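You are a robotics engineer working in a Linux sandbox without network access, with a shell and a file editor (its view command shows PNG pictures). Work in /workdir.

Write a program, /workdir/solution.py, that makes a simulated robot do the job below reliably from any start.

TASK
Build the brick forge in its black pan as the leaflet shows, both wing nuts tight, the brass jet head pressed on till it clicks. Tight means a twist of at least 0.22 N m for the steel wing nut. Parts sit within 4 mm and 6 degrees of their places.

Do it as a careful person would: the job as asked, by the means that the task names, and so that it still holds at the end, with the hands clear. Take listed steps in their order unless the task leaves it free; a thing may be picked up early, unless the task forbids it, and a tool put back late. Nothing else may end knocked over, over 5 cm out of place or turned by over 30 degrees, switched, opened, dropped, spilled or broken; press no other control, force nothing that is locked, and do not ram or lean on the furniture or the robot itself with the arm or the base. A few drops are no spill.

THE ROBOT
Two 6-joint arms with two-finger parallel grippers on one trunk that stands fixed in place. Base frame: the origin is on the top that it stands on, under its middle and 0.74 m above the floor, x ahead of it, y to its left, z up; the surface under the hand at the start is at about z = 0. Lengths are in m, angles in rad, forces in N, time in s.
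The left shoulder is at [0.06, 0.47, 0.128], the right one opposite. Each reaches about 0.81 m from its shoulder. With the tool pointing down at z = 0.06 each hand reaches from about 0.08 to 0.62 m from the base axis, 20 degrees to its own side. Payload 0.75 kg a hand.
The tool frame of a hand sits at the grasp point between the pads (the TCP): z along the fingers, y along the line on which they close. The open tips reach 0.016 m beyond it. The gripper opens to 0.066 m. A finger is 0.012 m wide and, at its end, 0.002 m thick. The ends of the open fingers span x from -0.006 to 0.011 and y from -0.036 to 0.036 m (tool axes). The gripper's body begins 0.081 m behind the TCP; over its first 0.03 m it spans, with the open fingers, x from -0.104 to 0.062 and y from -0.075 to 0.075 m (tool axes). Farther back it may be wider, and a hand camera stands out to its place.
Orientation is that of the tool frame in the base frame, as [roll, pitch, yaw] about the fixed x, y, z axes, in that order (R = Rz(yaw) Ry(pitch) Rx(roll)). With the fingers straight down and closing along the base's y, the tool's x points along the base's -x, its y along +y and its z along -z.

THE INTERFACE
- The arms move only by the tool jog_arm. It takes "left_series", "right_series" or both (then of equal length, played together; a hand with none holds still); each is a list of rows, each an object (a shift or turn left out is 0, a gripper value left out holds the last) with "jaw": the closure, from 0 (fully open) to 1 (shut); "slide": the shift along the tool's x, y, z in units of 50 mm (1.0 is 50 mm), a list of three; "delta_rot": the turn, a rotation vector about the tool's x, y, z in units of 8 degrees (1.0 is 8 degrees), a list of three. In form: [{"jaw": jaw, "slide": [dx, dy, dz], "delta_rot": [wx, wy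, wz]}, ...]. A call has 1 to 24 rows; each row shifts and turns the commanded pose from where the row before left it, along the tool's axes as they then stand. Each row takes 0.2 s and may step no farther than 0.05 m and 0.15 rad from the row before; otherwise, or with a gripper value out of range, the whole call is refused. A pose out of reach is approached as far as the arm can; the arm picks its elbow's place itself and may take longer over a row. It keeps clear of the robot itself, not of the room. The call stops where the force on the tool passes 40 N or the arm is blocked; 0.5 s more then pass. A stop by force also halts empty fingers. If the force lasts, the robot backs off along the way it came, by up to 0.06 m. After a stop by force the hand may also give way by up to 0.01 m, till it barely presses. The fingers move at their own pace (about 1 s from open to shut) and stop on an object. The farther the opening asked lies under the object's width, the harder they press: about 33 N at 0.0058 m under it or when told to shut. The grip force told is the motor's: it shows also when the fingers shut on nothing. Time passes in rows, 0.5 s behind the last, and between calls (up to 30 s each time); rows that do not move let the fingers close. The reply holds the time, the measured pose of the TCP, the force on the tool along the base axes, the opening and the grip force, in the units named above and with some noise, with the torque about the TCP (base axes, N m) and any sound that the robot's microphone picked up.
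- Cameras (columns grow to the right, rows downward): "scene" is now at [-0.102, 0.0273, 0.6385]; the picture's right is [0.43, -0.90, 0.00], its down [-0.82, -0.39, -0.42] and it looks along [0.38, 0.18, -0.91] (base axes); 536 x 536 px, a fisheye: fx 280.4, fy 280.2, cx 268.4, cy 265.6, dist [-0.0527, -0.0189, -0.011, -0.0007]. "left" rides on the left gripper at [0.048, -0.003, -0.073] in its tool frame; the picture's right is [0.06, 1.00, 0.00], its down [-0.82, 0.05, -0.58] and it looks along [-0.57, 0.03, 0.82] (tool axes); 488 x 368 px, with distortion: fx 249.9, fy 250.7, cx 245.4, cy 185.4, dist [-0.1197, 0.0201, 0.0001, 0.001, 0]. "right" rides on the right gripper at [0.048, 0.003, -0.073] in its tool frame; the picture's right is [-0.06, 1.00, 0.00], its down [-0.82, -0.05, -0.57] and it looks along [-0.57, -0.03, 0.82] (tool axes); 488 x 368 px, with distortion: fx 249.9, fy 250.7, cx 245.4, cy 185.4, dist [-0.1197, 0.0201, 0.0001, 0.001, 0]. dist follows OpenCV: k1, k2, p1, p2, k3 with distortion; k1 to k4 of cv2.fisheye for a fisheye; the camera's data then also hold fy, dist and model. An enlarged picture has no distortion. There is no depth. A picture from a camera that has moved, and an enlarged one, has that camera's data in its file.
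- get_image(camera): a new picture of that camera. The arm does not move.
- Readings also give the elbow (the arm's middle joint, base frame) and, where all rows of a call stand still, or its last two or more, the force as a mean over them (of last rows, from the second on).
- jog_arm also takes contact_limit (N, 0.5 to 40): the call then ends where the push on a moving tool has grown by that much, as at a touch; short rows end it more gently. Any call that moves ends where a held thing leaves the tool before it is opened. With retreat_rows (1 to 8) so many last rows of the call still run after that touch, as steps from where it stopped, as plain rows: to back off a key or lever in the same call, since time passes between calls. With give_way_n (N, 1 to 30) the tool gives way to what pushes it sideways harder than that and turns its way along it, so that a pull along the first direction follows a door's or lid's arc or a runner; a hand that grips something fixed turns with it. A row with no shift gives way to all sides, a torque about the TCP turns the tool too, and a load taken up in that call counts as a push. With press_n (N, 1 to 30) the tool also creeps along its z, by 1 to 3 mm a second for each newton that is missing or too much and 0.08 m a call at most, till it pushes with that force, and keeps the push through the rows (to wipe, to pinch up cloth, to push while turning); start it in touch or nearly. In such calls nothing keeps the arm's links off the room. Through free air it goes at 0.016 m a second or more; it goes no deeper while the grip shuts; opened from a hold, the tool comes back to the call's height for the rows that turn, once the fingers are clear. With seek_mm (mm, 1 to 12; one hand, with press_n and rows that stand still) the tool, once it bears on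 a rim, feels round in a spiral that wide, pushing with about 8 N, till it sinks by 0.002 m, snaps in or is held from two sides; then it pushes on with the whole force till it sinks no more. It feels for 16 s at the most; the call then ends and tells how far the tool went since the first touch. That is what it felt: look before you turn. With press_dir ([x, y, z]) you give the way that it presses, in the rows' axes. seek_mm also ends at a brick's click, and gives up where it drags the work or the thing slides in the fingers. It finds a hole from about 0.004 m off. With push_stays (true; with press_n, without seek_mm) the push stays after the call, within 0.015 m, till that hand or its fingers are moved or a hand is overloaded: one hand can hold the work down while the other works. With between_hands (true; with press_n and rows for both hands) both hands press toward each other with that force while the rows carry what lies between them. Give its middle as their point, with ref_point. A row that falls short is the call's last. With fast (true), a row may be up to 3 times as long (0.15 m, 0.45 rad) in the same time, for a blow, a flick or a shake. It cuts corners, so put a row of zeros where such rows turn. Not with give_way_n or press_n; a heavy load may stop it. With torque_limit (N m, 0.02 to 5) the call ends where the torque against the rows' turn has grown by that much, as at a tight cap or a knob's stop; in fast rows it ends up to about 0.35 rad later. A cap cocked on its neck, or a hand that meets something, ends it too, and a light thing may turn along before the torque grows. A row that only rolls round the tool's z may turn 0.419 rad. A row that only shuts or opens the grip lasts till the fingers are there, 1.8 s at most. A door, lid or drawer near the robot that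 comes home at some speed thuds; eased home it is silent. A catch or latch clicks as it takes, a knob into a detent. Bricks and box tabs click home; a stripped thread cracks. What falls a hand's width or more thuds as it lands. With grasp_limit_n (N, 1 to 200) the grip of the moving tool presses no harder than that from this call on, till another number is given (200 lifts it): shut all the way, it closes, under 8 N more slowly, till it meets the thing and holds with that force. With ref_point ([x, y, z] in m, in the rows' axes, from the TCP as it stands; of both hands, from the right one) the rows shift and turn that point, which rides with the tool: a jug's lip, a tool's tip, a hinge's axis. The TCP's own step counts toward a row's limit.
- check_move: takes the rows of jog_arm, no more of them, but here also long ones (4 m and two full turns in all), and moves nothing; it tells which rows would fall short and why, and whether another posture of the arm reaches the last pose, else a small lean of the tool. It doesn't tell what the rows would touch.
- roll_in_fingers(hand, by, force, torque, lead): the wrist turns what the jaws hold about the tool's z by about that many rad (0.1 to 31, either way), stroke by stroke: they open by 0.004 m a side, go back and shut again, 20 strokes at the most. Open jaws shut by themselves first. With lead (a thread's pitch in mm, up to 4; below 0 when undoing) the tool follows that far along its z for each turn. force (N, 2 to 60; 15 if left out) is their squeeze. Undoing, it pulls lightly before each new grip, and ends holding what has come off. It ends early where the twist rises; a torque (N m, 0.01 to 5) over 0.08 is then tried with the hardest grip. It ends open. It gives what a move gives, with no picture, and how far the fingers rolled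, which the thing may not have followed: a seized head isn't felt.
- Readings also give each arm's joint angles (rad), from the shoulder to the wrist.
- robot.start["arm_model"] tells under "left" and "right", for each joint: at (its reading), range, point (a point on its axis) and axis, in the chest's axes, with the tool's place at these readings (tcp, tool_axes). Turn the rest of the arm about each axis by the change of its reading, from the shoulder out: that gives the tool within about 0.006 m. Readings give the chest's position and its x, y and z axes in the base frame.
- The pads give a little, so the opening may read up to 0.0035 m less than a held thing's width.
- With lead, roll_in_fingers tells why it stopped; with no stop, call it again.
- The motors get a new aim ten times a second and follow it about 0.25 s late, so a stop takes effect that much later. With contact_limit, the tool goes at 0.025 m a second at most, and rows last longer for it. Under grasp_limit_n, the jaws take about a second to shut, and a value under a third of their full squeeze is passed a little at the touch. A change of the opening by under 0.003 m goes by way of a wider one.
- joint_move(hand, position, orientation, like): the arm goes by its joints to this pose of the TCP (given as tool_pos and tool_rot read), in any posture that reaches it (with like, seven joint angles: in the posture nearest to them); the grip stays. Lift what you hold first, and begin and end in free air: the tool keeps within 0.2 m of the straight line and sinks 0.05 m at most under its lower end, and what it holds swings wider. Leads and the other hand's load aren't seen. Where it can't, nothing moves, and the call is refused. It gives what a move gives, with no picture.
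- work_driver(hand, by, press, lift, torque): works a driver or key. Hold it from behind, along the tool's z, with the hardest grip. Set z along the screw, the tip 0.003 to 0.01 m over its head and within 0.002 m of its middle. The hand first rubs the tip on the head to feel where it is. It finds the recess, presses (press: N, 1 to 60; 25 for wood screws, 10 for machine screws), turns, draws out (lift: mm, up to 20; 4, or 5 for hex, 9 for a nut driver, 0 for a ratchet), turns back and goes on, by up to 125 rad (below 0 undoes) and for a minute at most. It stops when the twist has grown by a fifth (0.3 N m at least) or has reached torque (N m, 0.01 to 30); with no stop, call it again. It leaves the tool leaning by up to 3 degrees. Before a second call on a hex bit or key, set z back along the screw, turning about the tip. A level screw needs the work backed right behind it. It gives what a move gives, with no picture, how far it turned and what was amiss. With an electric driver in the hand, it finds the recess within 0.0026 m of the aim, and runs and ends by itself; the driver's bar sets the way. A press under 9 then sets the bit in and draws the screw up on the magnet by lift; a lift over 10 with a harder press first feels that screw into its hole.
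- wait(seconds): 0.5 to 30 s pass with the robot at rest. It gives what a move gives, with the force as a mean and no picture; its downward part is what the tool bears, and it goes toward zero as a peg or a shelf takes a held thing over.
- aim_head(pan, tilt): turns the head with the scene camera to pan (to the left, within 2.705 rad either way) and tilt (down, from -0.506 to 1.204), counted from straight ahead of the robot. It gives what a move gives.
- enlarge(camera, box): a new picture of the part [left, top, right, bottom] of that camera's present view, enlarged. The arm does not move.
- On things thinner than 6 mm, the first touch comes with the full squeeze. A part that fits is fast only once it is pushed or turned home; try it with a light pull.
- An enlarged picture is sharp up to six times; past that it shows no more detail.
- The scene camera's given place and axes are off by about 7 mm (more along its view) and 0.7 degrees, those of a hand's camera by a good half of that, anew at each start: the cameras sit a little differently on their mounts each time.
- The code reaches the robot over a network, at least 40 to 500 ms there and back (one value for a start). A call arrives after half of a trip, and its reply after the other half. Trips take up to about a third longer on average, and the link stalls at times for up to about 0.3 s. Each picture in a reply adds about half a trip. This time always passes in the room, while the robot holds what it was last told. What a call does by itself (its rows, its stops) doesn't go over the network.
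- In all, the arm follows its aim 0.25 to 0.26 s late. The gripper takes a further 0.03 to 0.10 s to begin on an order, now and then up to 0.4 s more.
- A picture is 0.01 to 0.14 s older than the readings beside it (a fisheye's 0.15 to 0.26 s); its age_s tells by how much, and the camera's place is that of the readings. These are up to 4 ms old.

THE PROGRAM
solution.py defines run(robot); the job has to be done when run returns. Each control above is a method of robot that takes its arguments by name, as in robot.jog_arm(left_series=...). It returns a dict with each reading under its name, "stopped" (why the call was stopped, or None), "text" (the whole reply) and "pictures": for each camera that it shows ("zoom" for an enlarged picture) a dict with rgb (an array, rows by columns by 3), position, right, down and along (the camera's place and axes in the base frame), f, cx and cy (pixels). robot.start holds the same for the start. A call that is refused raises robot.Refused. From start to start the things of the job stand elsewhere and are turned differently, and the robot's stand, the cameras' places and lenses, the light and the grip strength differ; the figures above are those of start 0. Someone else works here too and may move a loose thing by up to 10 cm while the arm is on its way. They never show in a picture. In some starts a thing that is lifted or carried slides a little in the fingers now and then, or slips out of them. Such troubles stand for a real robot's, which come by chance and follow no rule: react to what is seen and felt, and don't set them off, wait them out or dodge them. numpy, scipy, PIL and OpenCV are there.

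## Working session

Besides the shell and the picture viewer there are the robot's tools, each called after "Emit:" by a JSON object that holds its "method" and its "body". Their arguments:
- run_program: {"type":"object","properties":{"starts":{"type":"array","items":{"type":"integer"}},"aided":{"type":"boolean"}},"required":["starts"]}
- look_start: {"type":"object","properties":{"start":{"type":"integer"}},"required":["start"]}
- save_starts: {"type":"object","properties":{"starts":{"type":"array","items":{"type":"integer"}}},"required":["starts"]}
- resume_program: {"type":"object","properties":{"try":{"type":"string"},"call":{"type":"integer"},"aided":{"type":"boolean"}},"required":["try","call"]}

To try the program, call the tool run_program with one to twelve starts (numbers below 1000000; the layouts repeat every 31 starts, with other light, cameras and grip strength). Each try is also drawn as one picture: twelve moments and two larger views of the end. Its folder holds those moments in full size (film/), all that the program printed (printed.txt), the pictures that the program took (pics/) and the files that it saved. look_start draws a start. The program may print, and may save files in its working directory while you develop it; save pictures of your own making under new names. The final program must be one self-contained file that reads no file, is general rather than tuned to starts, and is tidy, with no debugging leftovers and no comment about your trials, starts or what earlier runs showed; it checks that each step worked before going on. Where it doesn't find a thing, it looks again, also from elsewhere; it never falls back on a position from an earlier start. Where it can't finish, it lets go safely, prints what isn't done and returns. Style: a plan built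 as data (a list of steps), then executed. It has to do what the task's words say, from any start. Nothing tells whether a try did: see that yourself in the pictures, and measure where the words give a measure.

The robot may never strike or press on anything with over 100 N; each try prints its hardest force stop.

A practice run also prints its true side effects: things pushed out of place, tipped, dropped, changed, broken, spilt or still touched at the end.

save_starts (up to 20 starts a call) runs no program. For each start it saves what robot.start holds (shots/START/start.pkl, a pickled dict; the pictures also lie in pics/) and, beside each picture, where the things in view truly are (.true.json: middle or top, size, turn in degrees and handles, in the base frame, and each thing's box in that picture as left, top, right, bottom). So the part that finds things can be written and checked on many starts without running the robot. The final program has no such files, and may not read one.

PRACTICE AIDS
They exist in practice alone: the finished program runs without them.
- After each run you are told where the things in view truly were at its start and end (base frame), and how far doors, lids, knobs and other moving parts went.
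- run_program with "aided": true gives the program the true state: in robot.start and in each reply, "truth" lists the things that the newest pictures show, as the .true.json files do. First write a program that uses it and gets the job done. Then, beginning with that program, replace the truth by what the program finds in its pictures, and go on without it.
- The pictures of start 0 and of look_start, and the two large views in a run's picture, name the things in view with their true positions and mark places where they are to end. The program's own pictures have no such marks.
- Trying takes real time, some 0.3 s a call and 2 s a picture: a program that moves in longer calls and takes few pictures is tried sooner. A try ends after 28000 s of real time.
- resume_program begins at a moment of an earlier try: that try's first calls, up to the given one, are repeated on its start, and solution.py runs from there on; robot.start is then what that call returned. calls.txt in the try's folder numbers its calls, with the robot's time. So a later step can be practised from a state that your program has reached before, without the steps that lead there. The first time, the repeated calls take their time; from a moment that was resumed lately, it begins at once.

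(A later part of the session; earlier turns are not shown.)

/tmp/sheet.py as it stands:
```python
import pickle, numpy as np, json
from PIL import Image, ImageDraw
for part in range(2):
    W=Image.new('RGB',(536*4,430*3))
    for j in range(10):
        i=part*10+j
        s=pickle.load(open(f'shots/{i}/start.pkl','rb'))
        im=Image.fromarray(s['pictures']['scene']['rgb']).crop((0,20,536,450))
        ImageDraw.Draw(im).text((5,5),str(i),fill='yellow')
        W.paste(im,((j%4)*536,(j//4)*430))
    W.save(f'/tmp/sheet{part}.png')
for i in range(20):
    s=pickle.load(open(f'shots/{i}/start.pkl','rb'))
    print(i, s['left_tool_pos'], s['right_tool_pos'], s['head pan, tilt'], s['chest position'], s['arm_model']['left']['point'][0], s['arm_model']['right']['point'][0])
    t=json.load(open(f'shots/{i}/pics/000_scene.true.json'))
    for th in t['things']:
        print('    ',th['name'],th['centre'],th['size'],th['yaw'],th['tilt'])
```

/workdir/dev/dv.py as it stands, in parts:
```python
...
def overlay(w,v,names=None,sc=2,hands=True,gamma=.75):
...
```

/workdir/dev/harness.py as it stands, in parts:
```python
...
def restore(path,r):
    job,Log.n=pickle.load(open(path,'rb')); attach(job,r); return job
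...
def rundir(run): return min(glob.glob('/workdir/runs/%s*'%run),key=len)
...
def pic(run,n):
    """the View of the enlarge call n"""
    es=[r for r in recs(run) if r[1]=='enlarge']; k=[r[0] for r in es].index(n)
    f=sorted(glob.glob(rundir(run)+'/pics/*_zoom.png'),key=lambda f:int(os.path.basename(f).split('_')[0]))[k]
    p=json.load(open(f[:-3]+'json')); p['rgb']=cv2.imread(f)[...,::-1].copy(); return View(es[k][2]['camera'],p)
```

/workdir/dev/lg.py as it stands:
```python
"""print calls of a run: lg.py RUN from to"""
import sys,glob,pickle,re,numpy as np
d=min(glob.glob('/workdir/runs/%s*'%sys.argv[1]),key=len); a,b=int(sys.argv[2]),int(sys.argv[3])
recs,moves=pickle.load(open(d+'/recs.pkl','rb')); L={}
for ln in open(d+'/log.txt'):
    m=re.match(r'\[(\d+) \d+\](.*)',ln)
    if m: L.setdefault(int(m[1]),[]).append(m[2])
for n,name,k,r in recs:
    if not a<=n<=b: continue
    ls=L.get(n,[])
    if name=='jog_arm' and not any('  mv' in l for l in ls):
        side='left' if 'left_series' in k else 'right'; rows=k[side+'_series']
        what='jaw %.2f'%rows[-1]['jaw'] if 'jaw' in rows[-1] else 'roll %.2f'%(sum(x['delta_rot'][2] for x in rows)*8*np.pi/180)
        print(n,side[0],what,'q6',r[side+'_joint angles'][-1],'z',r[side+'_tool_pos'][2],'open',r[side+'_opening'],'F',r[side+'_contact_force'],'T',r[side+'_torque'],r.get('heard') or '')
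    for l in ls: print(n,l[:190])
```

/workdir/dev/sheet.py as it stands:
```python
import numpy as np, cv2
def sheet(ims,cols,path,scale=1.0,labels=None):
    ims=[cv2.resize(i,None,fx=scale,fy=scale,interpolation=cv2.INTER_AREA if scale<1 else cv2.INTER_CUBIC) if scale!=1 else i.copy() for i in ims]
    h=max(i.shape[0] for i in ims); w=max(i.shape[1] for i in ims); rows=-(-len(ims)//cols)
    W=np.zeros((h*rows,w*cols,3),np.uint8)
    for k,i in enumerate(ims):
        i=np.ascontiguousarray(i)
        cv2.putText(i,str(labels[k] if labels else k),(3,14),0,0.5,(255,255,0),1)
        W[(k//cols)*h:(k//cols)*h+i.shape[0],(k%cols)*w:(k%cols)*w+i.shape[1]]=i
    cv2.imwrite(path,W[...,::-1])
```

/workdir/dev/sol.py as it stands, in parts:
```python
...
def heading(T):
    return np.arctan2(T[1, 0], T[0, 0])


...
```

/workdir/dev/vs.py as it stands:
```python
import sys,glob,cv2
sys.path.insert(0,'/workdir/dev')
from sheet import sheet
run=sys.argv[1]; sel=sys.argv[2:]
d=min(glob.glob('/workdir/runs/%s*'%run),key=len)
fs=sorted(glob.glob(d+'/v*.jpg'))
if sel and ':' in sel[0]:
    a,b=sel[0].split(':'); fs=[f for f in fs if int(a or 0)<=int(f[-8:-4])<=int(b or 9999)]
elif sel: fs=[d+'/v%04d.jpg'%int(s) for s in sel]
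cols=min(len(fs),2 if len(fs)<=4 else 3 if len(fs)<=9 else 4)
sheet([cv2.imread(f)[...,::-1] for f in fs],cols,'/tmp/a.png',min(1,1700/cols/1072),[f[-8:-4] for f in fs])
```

View /tmp/a.png

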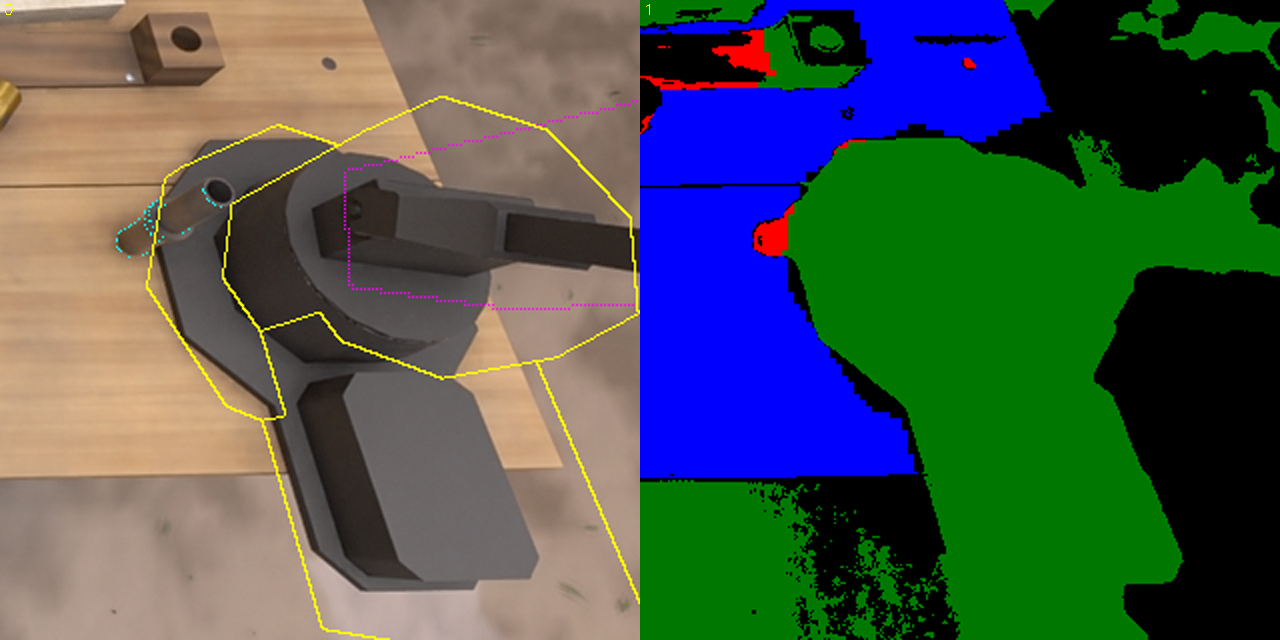

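```bash
cd /workdir/dev; export OMP_NUM_THREADS=1 OPENBLAS_NUM_THREADS=1; python - <<'E'
from harness import *
run='038_start57'; job=restore(rundir(run)+'/state_1.pkl',None); w=job.world
vs=[pic(run,n) for n in range(7,13)]
for v in vs: v.T=w.at('scene')
sheet([overlay(w,v,None,1,False) for v in vs],3,'/tmp/a.png')
for n in w.poses: print(n,w.at(n)[:3,3],heading(w.at(n))/DEG)
E
```

```text
pan [ 0.39 -0.05  0.  ] 0.27972068590077104
leaflet [ 0.64 -0.35  0.  ] 0.7805771977345315
roof [ 0.4 -0.3  0. ] 12.271115890059454
back wall [0.44 0.22 0.  ] 103.0302774657326
tile [ 0.16  0.09 -0.  ] -1.8414750301984648
door [ 0.31 -0.57  0.  ] 132.71207006950064
jet head [ 0.23 -0.42  0.01] -0.21780011563028162
first nut [ 0.51  0.02 -0.  ] 59.784928478066924
second nut [ 0.25  0.29 -0.  ] 49.768688271010774
first wall [ 0.35  0.16 -0.  ] 105.7217599633239
second wall [ 0.07  0.25 -0.  ] 99.20692643389513
tube [ 0.21 -0.14 -0.  ] 0.47492324173857225
```

View /tmp/a.png

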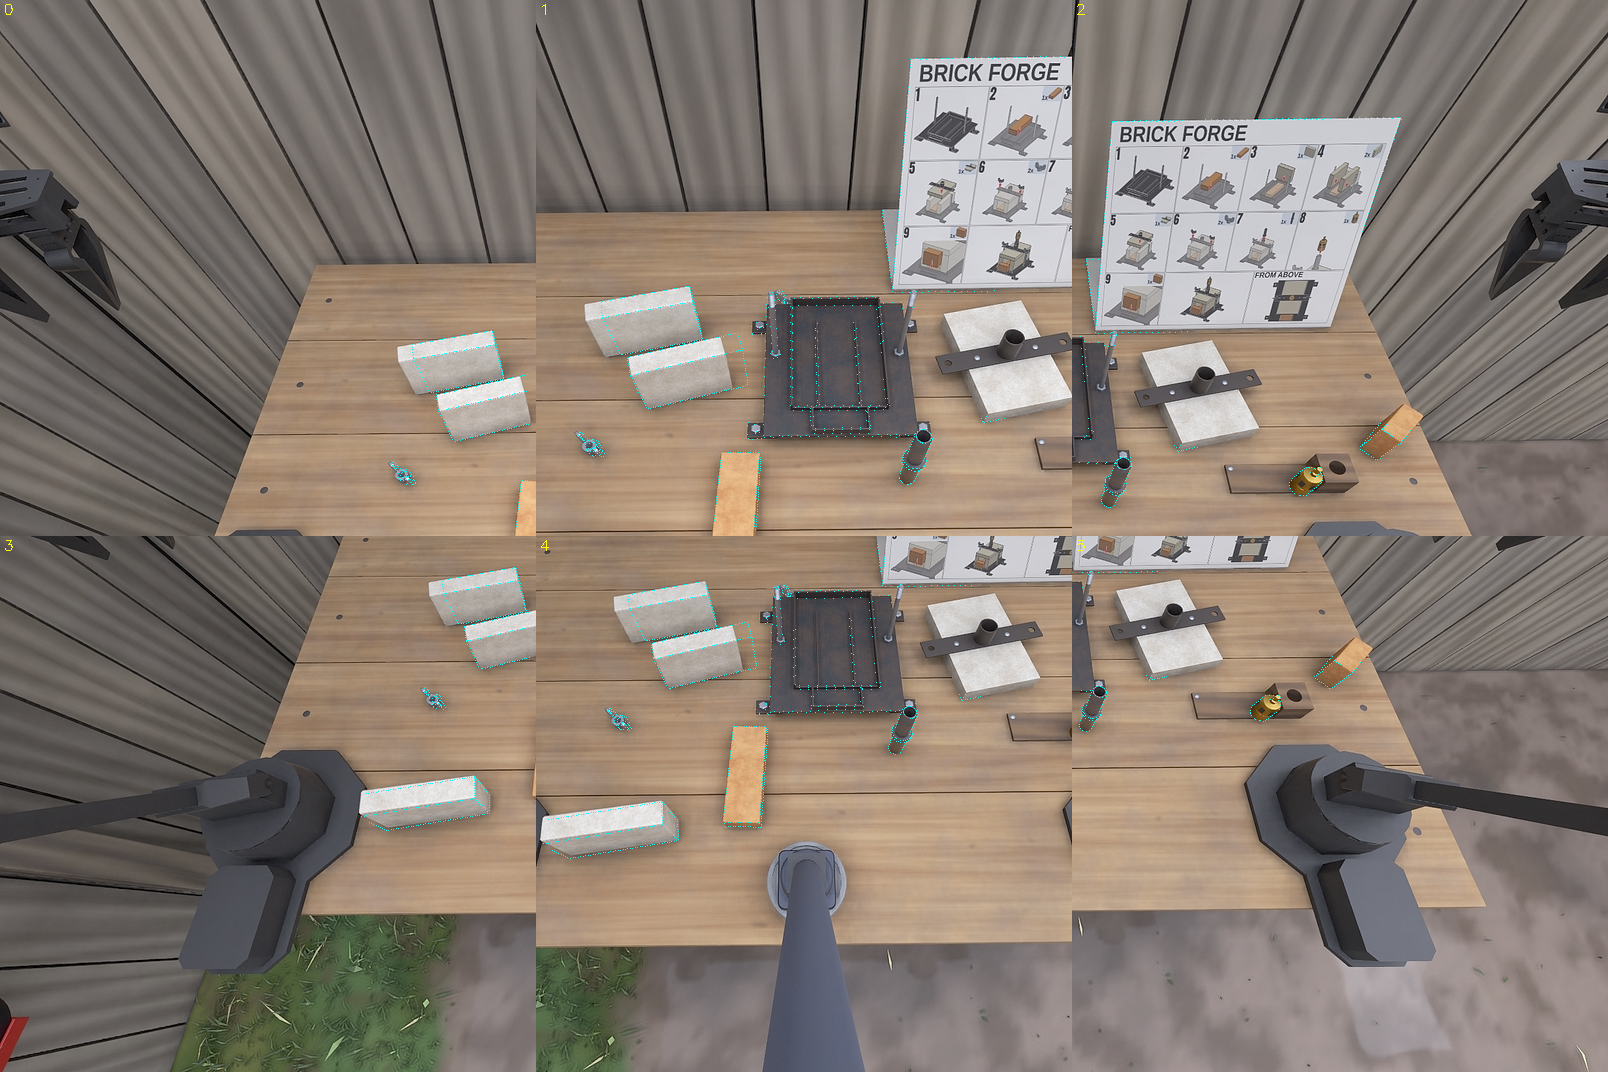

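```bash
cd /workdir; for s in 60 55 61; do echo == $s; grep -E "PICK|PRINT|OFFSET (tube|jet|door)" runs/038_start$s/log.txt | cut -c1-150 | tail -22; done; cd dev; python lg.py 038_start60 735 850 | cut -c1-170
```

```text
== 60
[332 460] PICK first nut left cost 0.1 lean -0 open 0.039 at [0.164, 0.091, -0.0] 135
[420 596] PICK second nut left cost 0.4 lean -0 open 0.039 at [0.166, 0.159, -0.0] 46
[455 656] PICK second nut right cost 0.1 lean -0 open 0.039 at [0.2, -0.06, 0.0] 90
[691 998] PICK tube right cost 0.6 lean -34 open 0.041 at [0.312, -0.17, -0.0] -1
[731 1048] OFFSET tube [-1.1, 0.1, -4.7] [-0.4, 0.0, -0.0] {'first nut': np.float64(37.711015031946836), 'second nut': np.float64(39.53709915497152)}
[731 1048] PICK jet head left cost 0.7 lean -27 open 0.050 at [0.22, -0.142, -0.0] 1
[841 1183] PRINT press the jet head on: the jet head does not go down into its place
[846 1200] PRINT press the jet head on: the left arm was stopped in row 8 (left hand): the held thing left the tool; the commanded pose is now the mea
[860 1210] PICK jet head left cost 0.7 lean -27 open 0.050 at [0.388, 0.006, 0.222] 0
[963 1332] PRINT press the jet head on: the jet head does not go down into its place
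[992 1372] PICK jet head left cost 2.3 lean 42 open 0.050 at [0.32, 0.198, 0.015] 131
[1028 1441] PICK jet head left cost 0.7 lean -27 open 0.050 at [0.171, 0.088, 0.0] 0
[1075 1498] PRINT press the jet head on: the jet head did not click
[1102 1542] PICK jet head left cost 0.7 lean -27 open 0.050 at [0.381, 0.179, 0.0] 0
[1146 1605] PRINT press the jet head on: the jet head did not click
[1172 1649] PICK jet head left cost 0.8 lean -34 open 0.050 at [0.38, 0.18, 0.0] 1
[1220 1706] PRINT press the jet head on: the jet head did not click
[1245 1742] PICK jet head left cost 0.9 lean -41 open 0.050 at [0.384, 0.18, 0.0] 1
[1292 1801] PRINT press the jet head on: the jet head did not click
[1318 1839] PICK jet head left cost 0.9 lean -41 open 0.050 at [0.382, 0.179, 0.0] 0
[1361 1905] PRINT press the jet head on: the jet head did not click
[1361 1905] PRINT Stopped: could not press the jet head on.  Not done: press the jet head on, stand the door in its slot
== 55
[32 81] PICK tile left cost 1.2 lean -20 open 0.066 at [0.152, 0.095, -0.0] 117
[66 129] PICK back wall left cost 0.6 lean -34 open 0.052 at [0.434, 0.204, -0.0] 163
[102 170] PICK first wall left cost 0.9 lean -41 open 0.052 at [0.509, 0.406, -0.0] 120
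[138 220] PICK second wall left cost 0.6 lean -20 open 0.052 at [0.295, 0.309, -0.0] 163
[182 270] PICK roof right cost 0.7 lean -34 open 0.048 at [0.365, -0.315, 0.0] 3
[224 327] PICK first nut left cost 0.1 lean -0 open 0.039 at [0.215, 0.238, -0.0] 15
[314 481] PICK second nut left cost 1.6 lean -34 open 0.025 at [0.331, 0.123, -0.0] 147
[350 541] PICK second nut right cost 0.1 lean -0 open 0.039 at [0.17, -0.121, 0.0] 135
[576 889] PICK tube right cost 0.9 lean -34 open 0.041 at [0.09, -0.353, 0.0] 0
[587 907] PRINT put the burner tube in: the right arm was short of reach
[605 923] PICK tube right cost 1.2 lean -34 open 0.041 at [0.09, -0.353, 0.0] 3
[643 981] PRINT put the burner tube in: the right arm was short of reach
[673 1021] PICK tube right cost 2.3 lean -56 open 0.041 at [0.356, -0.186, 0.014] -163
[704 1102] PICK tube left cost 0.6 lean -34 open 0.041 at [0.171, 0.091, 0.0] 1
[740 1159] OFFSET tube [-0.1, -0.0, 0.7] [-0.0, -0.4, 0.0] {'first nut': np.float64(37.71056943307182), 'second nut': np.float64(39.566761634686436)}
[745 1159] PICK jet head right cost 2.4 lean -56 open 0.050 at [0.206, -0.276, 0.015] 145
[779 1225] PICK jet head left cost 0.7 lean -27 open 0.050 at [0.201, -0.149, 0.0] 90
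[830 1298] OFFSET jet head [0.0, -0.1, -0.3] [-1.6, 0.8, -0.0] {'first nut': np.float64(37.71056943307182), 'second nut': np.float64(39.56676163468643
[830 1298] PICK door left cost 1.1 lean -0 open 0.052 at [0.22, -0.045, -0.0] 51
[884 1370] OFFSET door [0.4, -0.8, -1.0] [-0.3, -0.0, -0.1] {'first nut': np.float64(37.71056943307182), 'second nut': np.float64(39.566761634686436)}
[884 1370] PRINT The forge is built.
== 61
[192 362] PICK roof right cost 0.7 lean -34 open 0.048 at [0.396, -0.304, 0.0] 19
[230 430] PICK first nut left cost 0.1 lean -0 open 0.039 at [0.149, 0.2, -0.0] 12
[324 611] PICK second nut left cost 1.3 lean -41 open 0.039 at [0.363, 0.147, -0.0] 17
[342 663] PRINT start the right wing nut: the left arm was stopped in row 1 (left hand): the held thing left the tool; the commanded pose is now the m
[367 682] PICK second nut left cost 1.6 lean -48 open 0.039 at [0.362, 0.148, -0.0] 16
[400 776] PICK second nut right cost 0.1 lean -0 open 0.039 at [0.172, -0.002, 0.0] 134
[639 1211] PICK tube right cost 2.9 lean -63 open 0.041 at [0.297, -0.222, 0.014] -148
[674 1276] PICK tube left cost 2.2 lean 90 open 0.041 at [0.173, 0.033, 0.015] 1
[712 1344] PICK tube left cost 1.8 lean 56 open 0.041 at [0.168, 0.032, 0.014] -122
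[746 1417] PICK tube left cost 0.6 lean -34 open 0.041 at [0.17, 0.089, 0.0] 1
[782 1486] OFFSET tube [0.3, 0.1, 0.7] [-0.1, -0.2, -0.0] {'first nut': np.float64(37.69361839217948), 'second nut': np.float64(39.6736079658832)}
[790 1486] PICK jet head right cost 1.9 lean 34 open 0.050 at [0.375, -0.124, -0.0] -0
[835 1608] OFFSET jet head [0.4, 0.3, 0.3] [1.0, -0.4, -0.0] {'first nut': np.float64(37.69361839217948), 'second nut': np.float64(39.6736079658832)}
[835 1608] PICK door right cost 0.9 lean -0 open 0.052 at [0.162, -0.086, -0.0] 7
[892 1707] PRINT stand the door in its slot: the door is not seen in its place
[915 1752] PRINT stand the door in its slot: the door is not seen in its place
[937 1796] PRINT stand the door in its slot: the door is not seen in its place
[958 1838] PRINT stand the door in its slot: the door is not seen in its place
[981 1882] PRINT stand the door in its slot: the door is not seen in its place
[1002 1924] PRINT stand the door in its slot: the door is not seen in its place
[1006 1930] OFFSET door [-0.6, 2.0, -2.3] [0.4, -0.3, -0.4] {'first nut': np.float64(37.69361839217948), 'second nut': np.float64(39.6736079658832)}
[1006 1930] PRINT The forge is built.
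735 l roll 0.60 q6 0.813 z 0.2042 open 0.0497 F [-0.2, -2.5, 1.6] T [0.08, 0.01, -0.04] 
736    mv left 24 err [3.5, 2.1, 1.1, 0.1, -0.6, 0.1] F [-0.3, 3.4, 0.1] 
737    mv left 5 err [-2.0, 1.0, -1.0, 0.4, -0.1, -0.2] F [-0.4, -0.1, 2.3] 
739  look left | pan 0.53/87   TRUE d[1, 4, -4] tilt 0/1
739  look scene  TRUE d[1, 4, -4] tilt 0/1
739  look left | jet head 0.99/90 [-0.8, -0.3, 0.4, 0.0, -0.0, 1.1]  TRUE d[3, 4, 0] tilt 0/0
739  look scene  TRUE d[3, 4, 0] tilt 0/0
741    mv left 3 err [2.5, 0.8, 0.4, 0.1, -0.2, 0.5] F [-1.5, 7.6, -0.4] 
742    mv left 1 err [1.2, 0.7, -0.1, 0.2, 0.0, -0.1] F [-0.9, 5.6, -0.2] 
743  look left | jet head 0.97/92   TRUE d[3, 4, 0] tilt 0/0
744    mv left 4 err [-0.4, -0.8, -0.6, -0.3, -0.1, 0.1] F [-0.6, 7.5, 0.9] 
745    mv left 1 err [-0.0, 0.1, -0.7, 0.1, -0.1, 0.0] F [-1.7, 6.0, 1.2] 
746  look left | jet head 0.99/128 [0.0, 0.1, -0.1, -0.0, -0.1, 1.1]  TRUE d[2, 4, 0] tilt 0/0
747 l jaw 1.00 q6 1.035 z 0.0214 open 0.0295 F [1.4, -4.7, 0.0] T [0.14, 0.01, 0.04] 
749    mv left 4 err [-0.1, -1.0, 3.2, -0.3, -0.0, -0.2] F [0.6, -1.9, -4.3] 
751  look left | pan 0.34/28   TRUE d[1, 4, -4] tilt 0/1
751  look scene | first wall 0.70/15   TRUE d[1, 4, -4] tilt 0/1
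751  look left | jet head 0.80/153 [0.5, 0.2, -0.1, -0.7, -1.3, -0.3]  TRUE d[2, 3, 0] tilt 0/1
751  look scene  TRUE d[2, 3, 0] tilt 0/1
752    mv left 4 err [1.3, 1.2, -1.7, 0.1, -0.3, 0.2] F [-0.2, 7.1, -1.3] 
753    mv left 20 err [-1.6, -1.6, 5.0, 0.1, -0.1, -0.2] F [5.7, -9.8, 3.8] 
755  look left | roof 0.93/83  | second nut 0.76/94  | tube 0.63/84 [1.2, 0.6, -0.1, 0.2, -0.4, 0.1]  TRUE d[1, 4, -4] tilt 0/1
755  look scene | pan 0.71/198  | tile 0.86/66  | first wall 0.65/50  | second wall 0.77/43  | roof 0.81/148  | first nut 0.90/133  | second nut 0.75/106  | tube 0.64/112
755  look left | jet head 0.78/154   TRUE d[0, 4, 2] tilt 1/1
755  look scene | jet head 0.88/51   TRUE d[1, 4, 2] tilt 1/1
756    mv left 1 err [1.2, 1.9, 2.4, -0.3, -0.3, 0.3] F [5.6, -9.7, 2.6] 
757    mv left 1 err [-1.7, -0.9, 1.9, -0.1, -0.3, -0.2] F [0.7, -0.5, -3.7] 
758    mv left 1 err [-1.2, -0.2, -2.5, 0.3, -0.1, -0.1] F [6.1, -9.3, 2.1] 
759    mv left 2 err [0.9, 0.9, -0.1, -0.2, -0.2, 0.2] F [5.8, -9.1, 1.6] 
760    mv left 1 err [0.3, 0.0, 0.9, 0.1, 0.2, -0.1] F [4.2, -7.3, 2.4] 
762  look left | roof 0.90/98  | second nut 0.78/100  | tube 0.74/69   TRUE d[2, 4, -4] tilt 0/1
762  look scene | pan 0.79/207  | tile 0.80/70  | first wall 0.68/49  | second wall 0.77/44  | roof 0.78/159  | first nut 0.92/141  | second nut 0.79/110  | tube 0.74/91 
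762  look left | jet head 0.76/155   TRUE d[1, 5, 2] tilt 1/1
762  look scene | jet head 0.96/44   TRUE d[1, 5, 2] tilt 1/1
763    mv left 2 err [-0.5, 0.4, -5.0, 0.5, 0.4, -0.1] F [2.7, -4.2, 0.0] 
764    mv left 2 err [-0.1, -0.2, -0.1, -0.0, 0.0, -0.0] F [4.5, -6.9, 1.7] 
765    mv left 8 err [-0.4, 0.2, -8.7, 0.7, 0.5, 0.1] F [3.4, -4.9, 7.9] contact
766  TEXT heard: snap
766    mv left 4 err [-1.9, 1.0, -10.5, 1.0, 1.1, 0.2] F [-1.8, 1.8, 10.0] contact
768  look left | roof 0.89/120  | second nut 0.77/100  | tube 0.66/40   TRUE d[1, 5, -5] tilt 1/1
768  look scene | pan 0.76/221  | tile 0.68/70  | first wall 0.53/51  | second wall 0.83/43  | roof 0.79/160  | first nut 0.87/149  | second nut 0.80/116  | tube 0.76/69 
768  look left | jet head 0.79/153 [-0.6, 0.3, 0.1, 1.3, 2.0, 0.2]  TRUE d[1, 5, 1] tilt 1/0
768  look scene | jet head 0.87/43   TRUE d[1, 5, 1] tilt 1/1
769    mv left 2 err [0.0, 0.4, 1.5, -0.3, -0.6, -0.2] F [0.4, 0.7, -5.7] 
771  look left | roof 0.90/98  | second nut 0.74/101  | tube 0.50/72   TRUE d[3, 5, -22] tilt 0/1
771  look scene | pan 0.78/207  | tile 0.80/70  | first wall 0.67/49  | second wall 0.76/44  | roof 0.80/157  | first nut 0.91/141  | second nut 0.77/110  | tube 0.58/90 
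771  look left | jet head 0.78/156   TRUE d[1, 4, 2] tilt 0/0
771  look scene | jet head 0.96/43   TRUE d[1, 4, 2] tilt 0/0
772    mv left 2 err [-0.3, 1.3, 4.5, -0.1, -0.2, 0.3] F [4.1, -8.1, 0.7] 
773    mv left 2 err [-0.4, 1.3, 4.8, -0.5, -0.3, 0.3] F [3.4, -5.6, -1.6] 
774    mv left 2 err [0.1, 0.6, 1.1, -0.1, -0.1, 0.3] F [6.3, -8.4, -0.3] 
775    mv left 1 err [0.1, 0.4, 0.8, -0.2, -0.0, -0.0] F [5.3, -6.5, 0.5] 
776    mv left 7 err [0.2, -1.0, -8.1, 0.6, 0.3, 0.0] F [4.2, -6.6, 2.9] contact
777    mv left 4 err [-1.1, 0.3, -10.6, 0.9, 1.4, 0.0] F [0.1, -1.2, 8.9] contact
779  look left | roof 0.87/114  | second nut 0.70/104  | tube 0.56/49   TRUE d[2, 5, -5] tilt 1/1
779  look scene | pan 0.76/219  | tile 0.67/70  | first wall 0.58/50  | second wall 0.83/43  | roof 0.80/156  | first nut 0.87/149  | second nut 0.80/116  | tube 0.75/70 
779  look left | jet head 0.78/158 [-0.3, 0.2, -0.1, 0.7, 1.5, 0.0]  TRUE d[1, 5, 1] tilt 1/1
779  look scene | jet head 0.84/36   TRUE d[1, 5, 1] tilt 1/1
780    mv left 2 err [-0.5, -0.2, -0.6, 0.4, 0.1, -0.2] F [-4.0, 5.2, -6.1] 
782  look left | roof 0.87/93  | second nut 0.75/101  | tube 0.51/73   TRUE d[2, 4, -24] tilt 0/1
782  look scene | pan 0.77/207  | tile 0.66/69  | first wall 0.72/49  | second wall 0.78/44  | roof 0.80/153  | first nut 0.89/140  | second nut 0.78/111  | tube 0.57/96 
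782  look left | jet head 0.74/157   TRUE d[1, 5, 2] tilt 0/1
782  look scene | jet head 0.86/41   TRUE d[1, 5, 2] tilt 0/1
783    mv left 3 err [0.1, 0.7, -1.4, 0.2, -0.1, 0.1] F [0.1, 0.5, -0.9] 
784    mv left 1 err [0.6, 0.5, 0.8, 0.0, -0.1, 0.1] F [1.5, -2.4, 0.6] 
785    mv left 1 err [0.7, 0.6, 0.6, -0.1, 0.0, -0.3] F [-4.8, 5.7, -6.1] 
786    mv left 1 err [1.1, 0.3, -0.3, -0.0, -0.0, -0.3] F [-2.7, 4.0, -6.2] 
787    mv left 1 err [0.7, 0.5, 3.0, -0.2, -0.1, 0.2] F [1.7, -3.1, 0.4] 
788    mv left 2 err [0.6, 0.6, 2.6, -0.4, -0.2, 0.2] F [3.0, -8.4, -1.6] 
789    mv left 1 err [0.8, 0.0, 0.2, 0.0, -0.1, -0.0] F [3.6, -8.0, -0.9] 
790    mv left 1 err [0.8, -0.1, -0.0, -0.0, -0.2, -0.0] F [1.9, -5.5, -2.9] 
791    mv left 8 err [0.4, 0.3, -8.0, 0.5, 0.4, 0.4] F [2.9, -5.7, 3.1] contact
792    mv left 4 err [-0.8, 0.8, -10.7, 1.1, 1.2, 0.6] F [1.0, -3.2, 10.0] contact
794  look left | roof 0.87/112  | second nut 0.76/103  | tube 0.57/52   TRUE d[1, 5, -5] tilt 2/1
794  look scene | pan 0.76/222  | tile 0.68/70  | first wall 0.56/49  | second wall 0.83/43  | roof 0.80/156  | first nut 0.86/150  | second nut 0.79/117  | tube 0.75/68 
794  look left | jet head 0.75/155 [-0.8, 0.4, 0.0, 1.3, 2.8, 0.4]  TRUE d[1, 5, 1] tilt 2/1
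794  look scene | jet head 0.87/30   TRUE d[1, 5, 1] tilt 2/1
795    mv left 2 err [-0.8, -0.8, -2.6, 0.4, -0.2, -0.1] F [3.5, -7.3, -1.5] 
796    mv left 1 err [-0.2, -0.9, -2.2, 0.4, 0.2, -0.0] F [3.8, -8.5, 1.2] 
797    mv left 1 err [0.9, -0.4, -2.1, -0.0, 0.3, 0.1] F [-2.9, 6.3, -6.0] 
798    mv left 1 err [0.1, -0.2, -0.5, -0.1, 0.1, 0.1] F [-3.1, 4.5, -4.4] 
800  look left | roof 0.87/86  | second nut 0.73/104  | tube 0.54/71   TRUE d[2, 4, -24] tilt 0/1
800  look scene | pan 0.79/207  | tile 0.73/70  | first wall 0.69/49  | second wall 0.80/44  | roof 0.80/156  | first nut 0.91/141  | second nut 0.79/110  | tube 0.59/96 
800  look left | jet head 0.78/157   TRUE d[0, 5, 2] tilt 0/1
800  look scene | jet head 0.89/29   TRUE d[0, 5, 2] tilt 0/1
801    mv left 3 err [-1.9, 0.3, 0.2, 0.2, 0.2, -0.0] F [-0.4, 1.2, -1.9] 
802    mv left 1 err [-1.3, -0.4, 0.5, -0.0, -0.0, -0.0] F [-2.5, 4.5, -5.7] 
803    mv left 1 err [-1.0, -0.3, 0.3, 0.1, 0.0, 0.0] F [-1.7, 5.1, -5.2] 
804    mv left 1 err [-1.0, -0.3, 0.4, 0.1, -0.0, -0.0] F [-1.3, 3.9, -4.2] 
805    mv left 1 err [-1.0, -0.3, 0.4, 0.0, 0.0, -0.0] F [-0.2, 1.8, -3.0] 
806    mv left 1 err [-0.2, -0.5, 0.7, -0.1, -0.1, 0.0] F [-1.0, 4.4, -5.4] 
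807    mv left 1 err [0.4, -0.1, 0.2, -0.2, 0.1, 0.1] F [-1.6, 6.0, -4.4] 
808    mv left 7 err [-0.6, -0.2, -8.0, 0.5, 0.7, 0.1] F [2.2, -5.0, 4.7] contact
809    mv left 4 err [-1.7, 0.9, -10.6, 0.7, 1.3, 0.3] F [-0.7, 0.8, 11.5] contact
811  look left | roof 0.84/107  | second nut 0.72/106  | tube 0.53/46   TRUE d[2, 5, -5] tilt 0/1
811  look scene | pan 0.77/224  | tile 0.67/70  | first wall 0.70/49  | second wall 0.78/43  | roof 0.80/153  | first nut 0.91/151  | second nut 0.75/119  | tube 0.70/67 
811  look left | jet head 0.76/159 [-0.5, 0.4, 0.2, 1.2, 1.6, 0.6]  TRUE d[1, 5, 2] tilt 0/0
811  look scene | jet head 0.85/19   TRUE d[1, 5, 2] tilt 0/0
812    mv left 2 err [1.2, -0.8, 0.3, -0.3, -0.3, -0.0] F [0.6, -2.1, -4.5] 
813    mv left 1 err [0.8, 0.1, -0.4, -0.2, -0.0, 0.3] F [3.6, -7.2, 0.5] 
815  look left | roof 0.85/84  | second nut 0.76/107  | tube 0.57/66   TRUE d[2, 5, -23] tilt 1/1
815  look scene | pan 0.78/206  | tile 0.74/70  | first wall 0.67/49  | second wall 0.80/44  | roof 0.80/154  | first nut 0.91/141  | second nut 0.79/110  | tube 0.56/93 
815  look left | jet head 0.75/157   TRUE d[1, 4, 2] tilt 1/1
815  look scene | jet head 0.95/21   TRUE d[1, 4, 2] tilt 1/1
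816    mv left 3 err [1.2, 1.5, 0.7, 0.1, 0.2, 0.1] F [3.6, -4.0, -1.6] 
817    mv left 1 err [1.0, 1.6, 1.4, -0.1, -0.1, 0.1] F [4.7, -7.9, 0.2] 
818    mv left 1 err [0.8, 1.0, 1.9, -0.0, -0.2, -0.1] F [2.8, -4.3, -3.2] 
819    mv left 1 err [1.0, 0.8, 1.8, 0.1, -0.1, -0.1] F [3.5, -9.1, 0.1] 
820    mv left 1 err [1.3, 0.5, 0.2, -0.1, -0.1, 0.1] F [0.6, -2.2, -5.6] 
821    mv left 1 err [0.8, 0.1, -1.6, 0.1, -0.2, 0.1] F [-0.3, -1.2, -5.2] 
822    mv left 1 err [0.3, -0.2, 0.2, 0.4, -0.2, -0.3] F [4.6, -9.9, -0.2] 
823    mv left 7 err [-0.9, 2.2, -7.8, 0.4, 1.1, 0.4] F [-1.3, -1.0, 9.4] contact
824    mv left 4 err [-1.3, 2.4, -10.8, 0.6, 1.3, 0.8] F [0.2, -2.6, 10.2] contact
826  look left | roof 0.85/98  | second nut 0.72/105  | tube 0.67/50   TRUE d[1, 5, -6] tilt 1/1
826  look scene | pan 0.76/222  | tile 0.67/70  | first wall 0.58/49  | second wall 0.82/43  | roof 0.80/151  | first nut 0.89/150  | second nut 0.81/115  | tube 0.75/68 
826  look left | jet head 0.78/159 [-0.3, 0.2, 0.0, 0.7, 1.2, 0.2]  TRUE d[0, 5, 1] tilt 1/1
826  look scene  TRUE d[0, 5, 1] tilt 1/1
827    mv left 2 err [-0.6, -0.0, -1.7, -0.1, 0.1, 0.3] F [-2.7, 5.3, -6.1] 
829  look left | roof 0.83/81  | second nut 0.73/105  | tube 0.59/65   TRUE d[2, 4, -25] tilt 1/1
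829  look scene | pan 0.74/201  | tile 0.86/70  | first wall 0.71/49  | second wall 0.75/44  | roof 0.79/151  | first nut 0.89/141  | second nut 0.79/111  | tube 0.57/96 
829  look left | jet head 0.78/160   TRUE d[0, 5, 2] tilt 1/1
829  look scene | jet head 1.00/17   TRUE d[0, 5, 2] tilt 1/1
830    mv left 3 err [-0.8, -0.7, -1.3, -0.1, 0.2, -0.2] F [-0.3, -0.2, -0.7] 
831    mv left 1 err [-0.7, -0.4, 0.6, -0.2, 0.0, -0.1] F [0.7, -0.4, 0.0] 
832    mv left 1 err [-0.7, -0.6, 0.8, -0.3, -0.0, -0.1] F [-2.5, 4.3, -5.2] 
833    mv left 1 err [-1.2, -0.1, 2.5, -0.4, -0.1, 0.2] F [3.6, -6.9, 1.0] 
834    mv left 1 err [-1.1, -0.1, 2.4, -0.4, -0.1, 0.1] F [3.7, -7.3, 0.2] 
835    mv left 1 err [-1.0, -0.2, 1.5, -0.2, -0.1, 0.1] F [4.7, -7.2, -1.7] 
836    mv left 1 err [-0.8, -1.2, -0.1, 0.2, 0.2, 0.2] F [4.7, -8.3, -0.1] 
837    mv left 1 err [-0.8, -1.0, -0.3, -0.1, 0.0, -0.1] F [4.2, -5.0, -2.1] 
838    mv left 8 err [-2.0, 0.6, -8.3, 0.4, 1.1, 0.3] F [-0.1, 1.4, 9.4] contact
839    mv left 4 err [-2.3, 0.6, -11.3, 0.8, 1.6, 0.6] F [-1.0, 2.5, 9.5] contact
841  look left | roof 0.84/93  | second nut 0.72/106  | tube 0.64/43   TRUE d[1, 6, -5] tilt 3/1
841  look scene | pan 0.74/222  | tile 0.65/70  | first wall 0.58/49  | second wall 0.83/43  | roof 0.80/151  | first nut 0.88/150  | second nut 0.80/116  | tube 0.45/62 
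841  look left | jet head 0.83/158 [-0.8, 0.7, 0.2, 2.2, 2.7, -0.8]  TRUE d[1, 5, 2] tilt 3/1
841  look scene  TRUE d[1, 5, 2] tilt 3/1
841  PRINT press the jet head on: the jet head does not go down into its place
844  look left | jet head 0.82/157   TRUE d[1, 6, 1] tilt 3/2
844  look scene  TRUE d[1, 6, 1] tilt 3/2
845    mv left 3 err [-0.3, 1.0, -0.7, 0.2, -0.0, -0.0] F [-3.9, 7.5, -6.4] 
846  STOPPED stopped in row 8 (left hand): the held thing left the tool; the commanded pose is now the measured one
846    mv left 11 err [-17.1, 77.7, -53.4, 1.5, 0.4, 20.6] F [-2.7, 3.0, -1.0] 
846  PRINT press the jet head on: the left arm was stopped in row 8 (left hand): the held thing left the tool; the commanded pose is now the measured one
848 l jaw 0.88 q6 1.066 z 0.2575 open 0.0079 F [-2.7, 4.4, -2.9] T [-0.06, -0.1, -0.04] 
849    mv left 6 err [-1.7, 5.9, 6.8, 0.1, -0.8, 0.0] F [0.6, -0.9, -3.3] 
```

```bash
cd /workdir/dev; python lg.py 038_start60 705 731 | grep -v "  mv" | cut -c1-200; grep -h "OFFSET" ../runs/038_start*/log.txt | grep -v nut | awk '{ $1="";$2=""; print}' | sed 's/{.*//' | sort | cut -c1-70 | awk '{printf "%s |", $0; if (NR%2==0) print ""}' | sed 's/OFFSET//g'; python vs.py 038_start60 731 755 768 771
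```

```text
705  look right | tube 0.75/128   TRUE d[4, 4, 0] tilt 0/0
706 r jaw 1.00 q6 1.03 z 0.0952 open 0.0198 F [0.0, 0.6, 0.0] T [-0.01, -0.05, 0.04] 
710  look right | pan 0.66/64  | tile 0.80/26  | first wall 0.91/16   TRUE d[3, 5, 1] tilt 0/1
710  look scene | pan 0.76/115  | first wall 0.93/14  | roof 0.83/43  | second nut 0.81/120   TRUE d[3, 5, 1] tilt 0/1
710  look right | tube 0.73/132 [1.9, 0.4, 0.3, 0.9, -2.1, -0.3]  TRUE d[3, 4, 0] tilt 0/2
710  look scene | tube 0.83/33 [-2.0, -1.1, -0.1, -0.7, 1.7, 0.3]  TRUE d[3, 4, 0] tilt 0/0
715  look right | roof 0.87/58  | first nut 0.86/115   TRUE d[3, 5, 1] tilt 0/1
715  look scene | pan 0.72/204  | tile 0.85/68  | first wall 0.66/52  | second wall 0.75/44  | roof 0.81/163  | first nut 0.90/131  | second nut 0.79/108   TRUE d[3, 5, 1] tilt 0/1
715  look right | tube 0.77/130 [1.1, 0.5, 0.0, 0.4, -1.0, 0.3]  TRUE d[2, 5, 2] tilt 0/1
715  look scene | tube 0.79/107   TRUE d[2, 5, 2] tilt 0/1
719  look right | roof 0.84/67  | first nut 0.85/120   TRUE d[3, 5, 1] tilt 0/1
719  look scene | pan 0.69/203  | tile 0.84/68  | first wall 0.61/51  | second wall 0.75/44  | roof 0.80/163  | first nut 0.89/138  | second nut 0.81/109   TRUE d[3, 5, 1] tilt 0/1
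719  look right | tube 0.75/129   TRUE d[2, 5, 1] tilt 1/0
719  look scene | tube 0.72/105   TRUE d[2, 5, 1] tilt 1/0
726 r roll -0.01 q6 0.63 z 0.2165 open 0.0199 F [3.0, 4.6, 0.5] T [0.02, -0.02, 0.0] 
727 r jaw 0.56 q6 0.63 z 0.2161 open 0.0287 F [-1.4, -3.5, -1.3] T [0.1, -0.11, 0.03] 
731  look right | roof 0.84/97  | first nut 0.79/99  | second nut 0.75/23   TRUE d[3, 5, 1] tilt 0/1
731  look scene | pan 0.71/260  | tile 0.66/70  | first wall 0.67/49  | second wall 0.75/43  | roof 0.76/180  | first nut 0.90/157  | second nut 0.78/119   TRUE d[3, 5, 1] tilt 0/1
731  look right | tube 0.72/99 [1.1, -0.4, -1.1, -0.3, -0.1, -0.3]  TRUE d[2, 5, 1] tilt 0/1
731  look scene | tube 0.67/66   TRUE d[2, 4, 1] tilt 0/1
731  look scene | tube 0.77/71 [-1.9, -1.3, -1.6, -0.9, -2.4, -0.2]  TRUE d[-3, 4, 0] tilt 0/3
731  look right | tube 0.65/97 [1.2, -0.4, -4.0, 0.0, 2.5, -0.8]  TRUE d[1, 4, -4] tilt 0/1
731  CHECKPOINT 14
731  OFFSET tube [-1.1, 0.1, -4.7] [-0.4, 0.0, -0.0] {'first nut': np.float64(37.711015031946836), 'second nut': np.float64(39.53709915497152)}
731  STEP press the jet head on
731  PICK jet head left cost 0.7 lean -27 open 0.050 at [0.22, -0.142, -0.0] 1
   back wall [-0.4, 0.2, -0.9] [1.1, 0.1, 0.2]  |   back wall [-0.5, -0.5, -0.8] [-0.8, 0.1, 0.0]  |
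   back wall [-0.7, -0.1, -0.8] [-0.8, 0.0, 0.4]  |   back wall [-0.7, 0.1, -1.1] [-1.0, -0.0, 0.1]  |
   back wall [-1.1, -1.2, -0.5] [-0.8, -0.0, 0.1]  |   back wall [-1.4, -0.0, -0.6] [-0.7, -0.1, 0.2]  |
   back wall [0.2, 0.1, -0.7] [-1.1, -0.2, 0.0]  |   back wall [0.3, 0.7, 0.0] [0.9, 0.1, 0.4]  |
   back wall [0.5, -0.4, -0.8] [-0.5, -0.1, 0.1]  |   back wall [0.7, -0.0, -1.3] [-0.6, 0.1, 0.2]  |
   first wall [-0.3, 1.3, -0.0] [-0.6, 0.7, -0.2]  |   first wall [-0.6, -0.4, -0.5] [-0.2, 0.5, 0.2]  |
   first wall [-0.8, -0.4, -0.4] [0.4, 0.2, 0.1]  |   first wall [-1.3, -0.1, -0.8] [-0.6, 0.6, -0.2]  |
   first wall [-1.8, 0.2, -0.6] [-0.3, -1.7, 0.1]  |   first wall [0.0, -0.1, 0.0] [-0.2, 1.5, -0.2]  |
   first wall [0.3, 0.6, -0.5] [-0.4, -0.0, 0.1]  |   first wall [1.0, -0.2, -0.5] [-1.0, -0.1, 0.1]  |
   first wall [1.2, 0.2, -0.0] [-0.2, -1.1, -0.4]  |   first wall [1.6, -0.1, -1.0] [0.2, 0.3, -0.2]  |
   roof [-0.1, 0.5, 0.4] [0.1, -0.7, 0.3]  |   roof [-0.1, 1.2, 0.7] [0.1, -0.8, 0.3]  |
   roof [-0.1, 1.4, -0.0] [-0.4, 0.1, 0.3]  |   roof [-0.6, -0.3, 0.8] [0.1, 0.9, 0.2]  |
   roof [-0.9, -1.3, -0.0] [0.2, -0.1, -0.0]  |   roof [-1.0, 0.2, 0.1] [0.1, 0.7, -0.2]  |
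   roof [0.5, 1.2, -0.0] [0.7, 0.3, -0.0]  |   roof [0.7, -0.7, -0.7] [0.7, 0.1, -0.3]  |
   roof [1.0, -0.8, 0.6] [-0.0, -0.9, 0.2]  |   roof [1.4, 0.7, 0.9] [-0.0, -0.7, -0.1]  |
   second wall [-0.1, -0.3, -0.2] [-1.0, -0.2, 0.2]  |   second wall [-0.3, -0.3, -1.0] [-0.8, -0.0, -0.1]  |
   second wall [-0.5, -0.4, -1.3] [0.3, 0.4, 0.4]  |   second wall [-0.5, 1.6, -0.5] [-0.1, -0.4, 0.1]  |
   second wall [-1.3, 1.0, -0.9] [-0.7, -0.3, 0.1]  |   second wall [-2.2, -0.6, -0.2] [0.5, 1.0, -0.2]  |
   second wall [0.4, -0.3, -0.5] [-0.3, 0.1, 0.0]  |   second wall [0.7, -0.2, -0.4] [-1.0, -0.3, 0.2]  |
   second wall [1.0, -0.3, -0.1] [-0.6, -0.3, 0.4]  |   second wall [1.3, 0.9, -0.4] [0.2, -0.2, -0.2]  |
   tile [-0.1, 0.5, -0.5] [-0.0, 0.3, 0.1]  |   tile [-0.3, -0.4, -0.3] [-0.2, -0.2, -0.4]  |
   tile [-0.4, 0.6, -0.8] [-0.1, 0.2, -0.0]  |   tile [-0.7, -0.8, -0.7] [-0.1, 0.1, 0.0]  |
   tile [-0.9, -0.5, -1.1] [0.1, 0.1, -0.0]  |   tile [-0.9, 1.1, -0.1] [0.3, 0.2, -0.1]  |
   tile [0.2, -0.3, -0.3] [0.3, -0.2, 0.1]  |   tile [0.4, 0.0, -0.7] [0.4, -0.0, -0.0]  |
   tile [0.4, 1.0, -0.2] [0.3, 0.3, -0.0]  |   tile [0.7, 0.1, -0.6] [-0.1, 0.2, 0.1]  |
   tile [0.9, -0.8, -0.4] [-0.2, 0.3, 0.0]  |
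```

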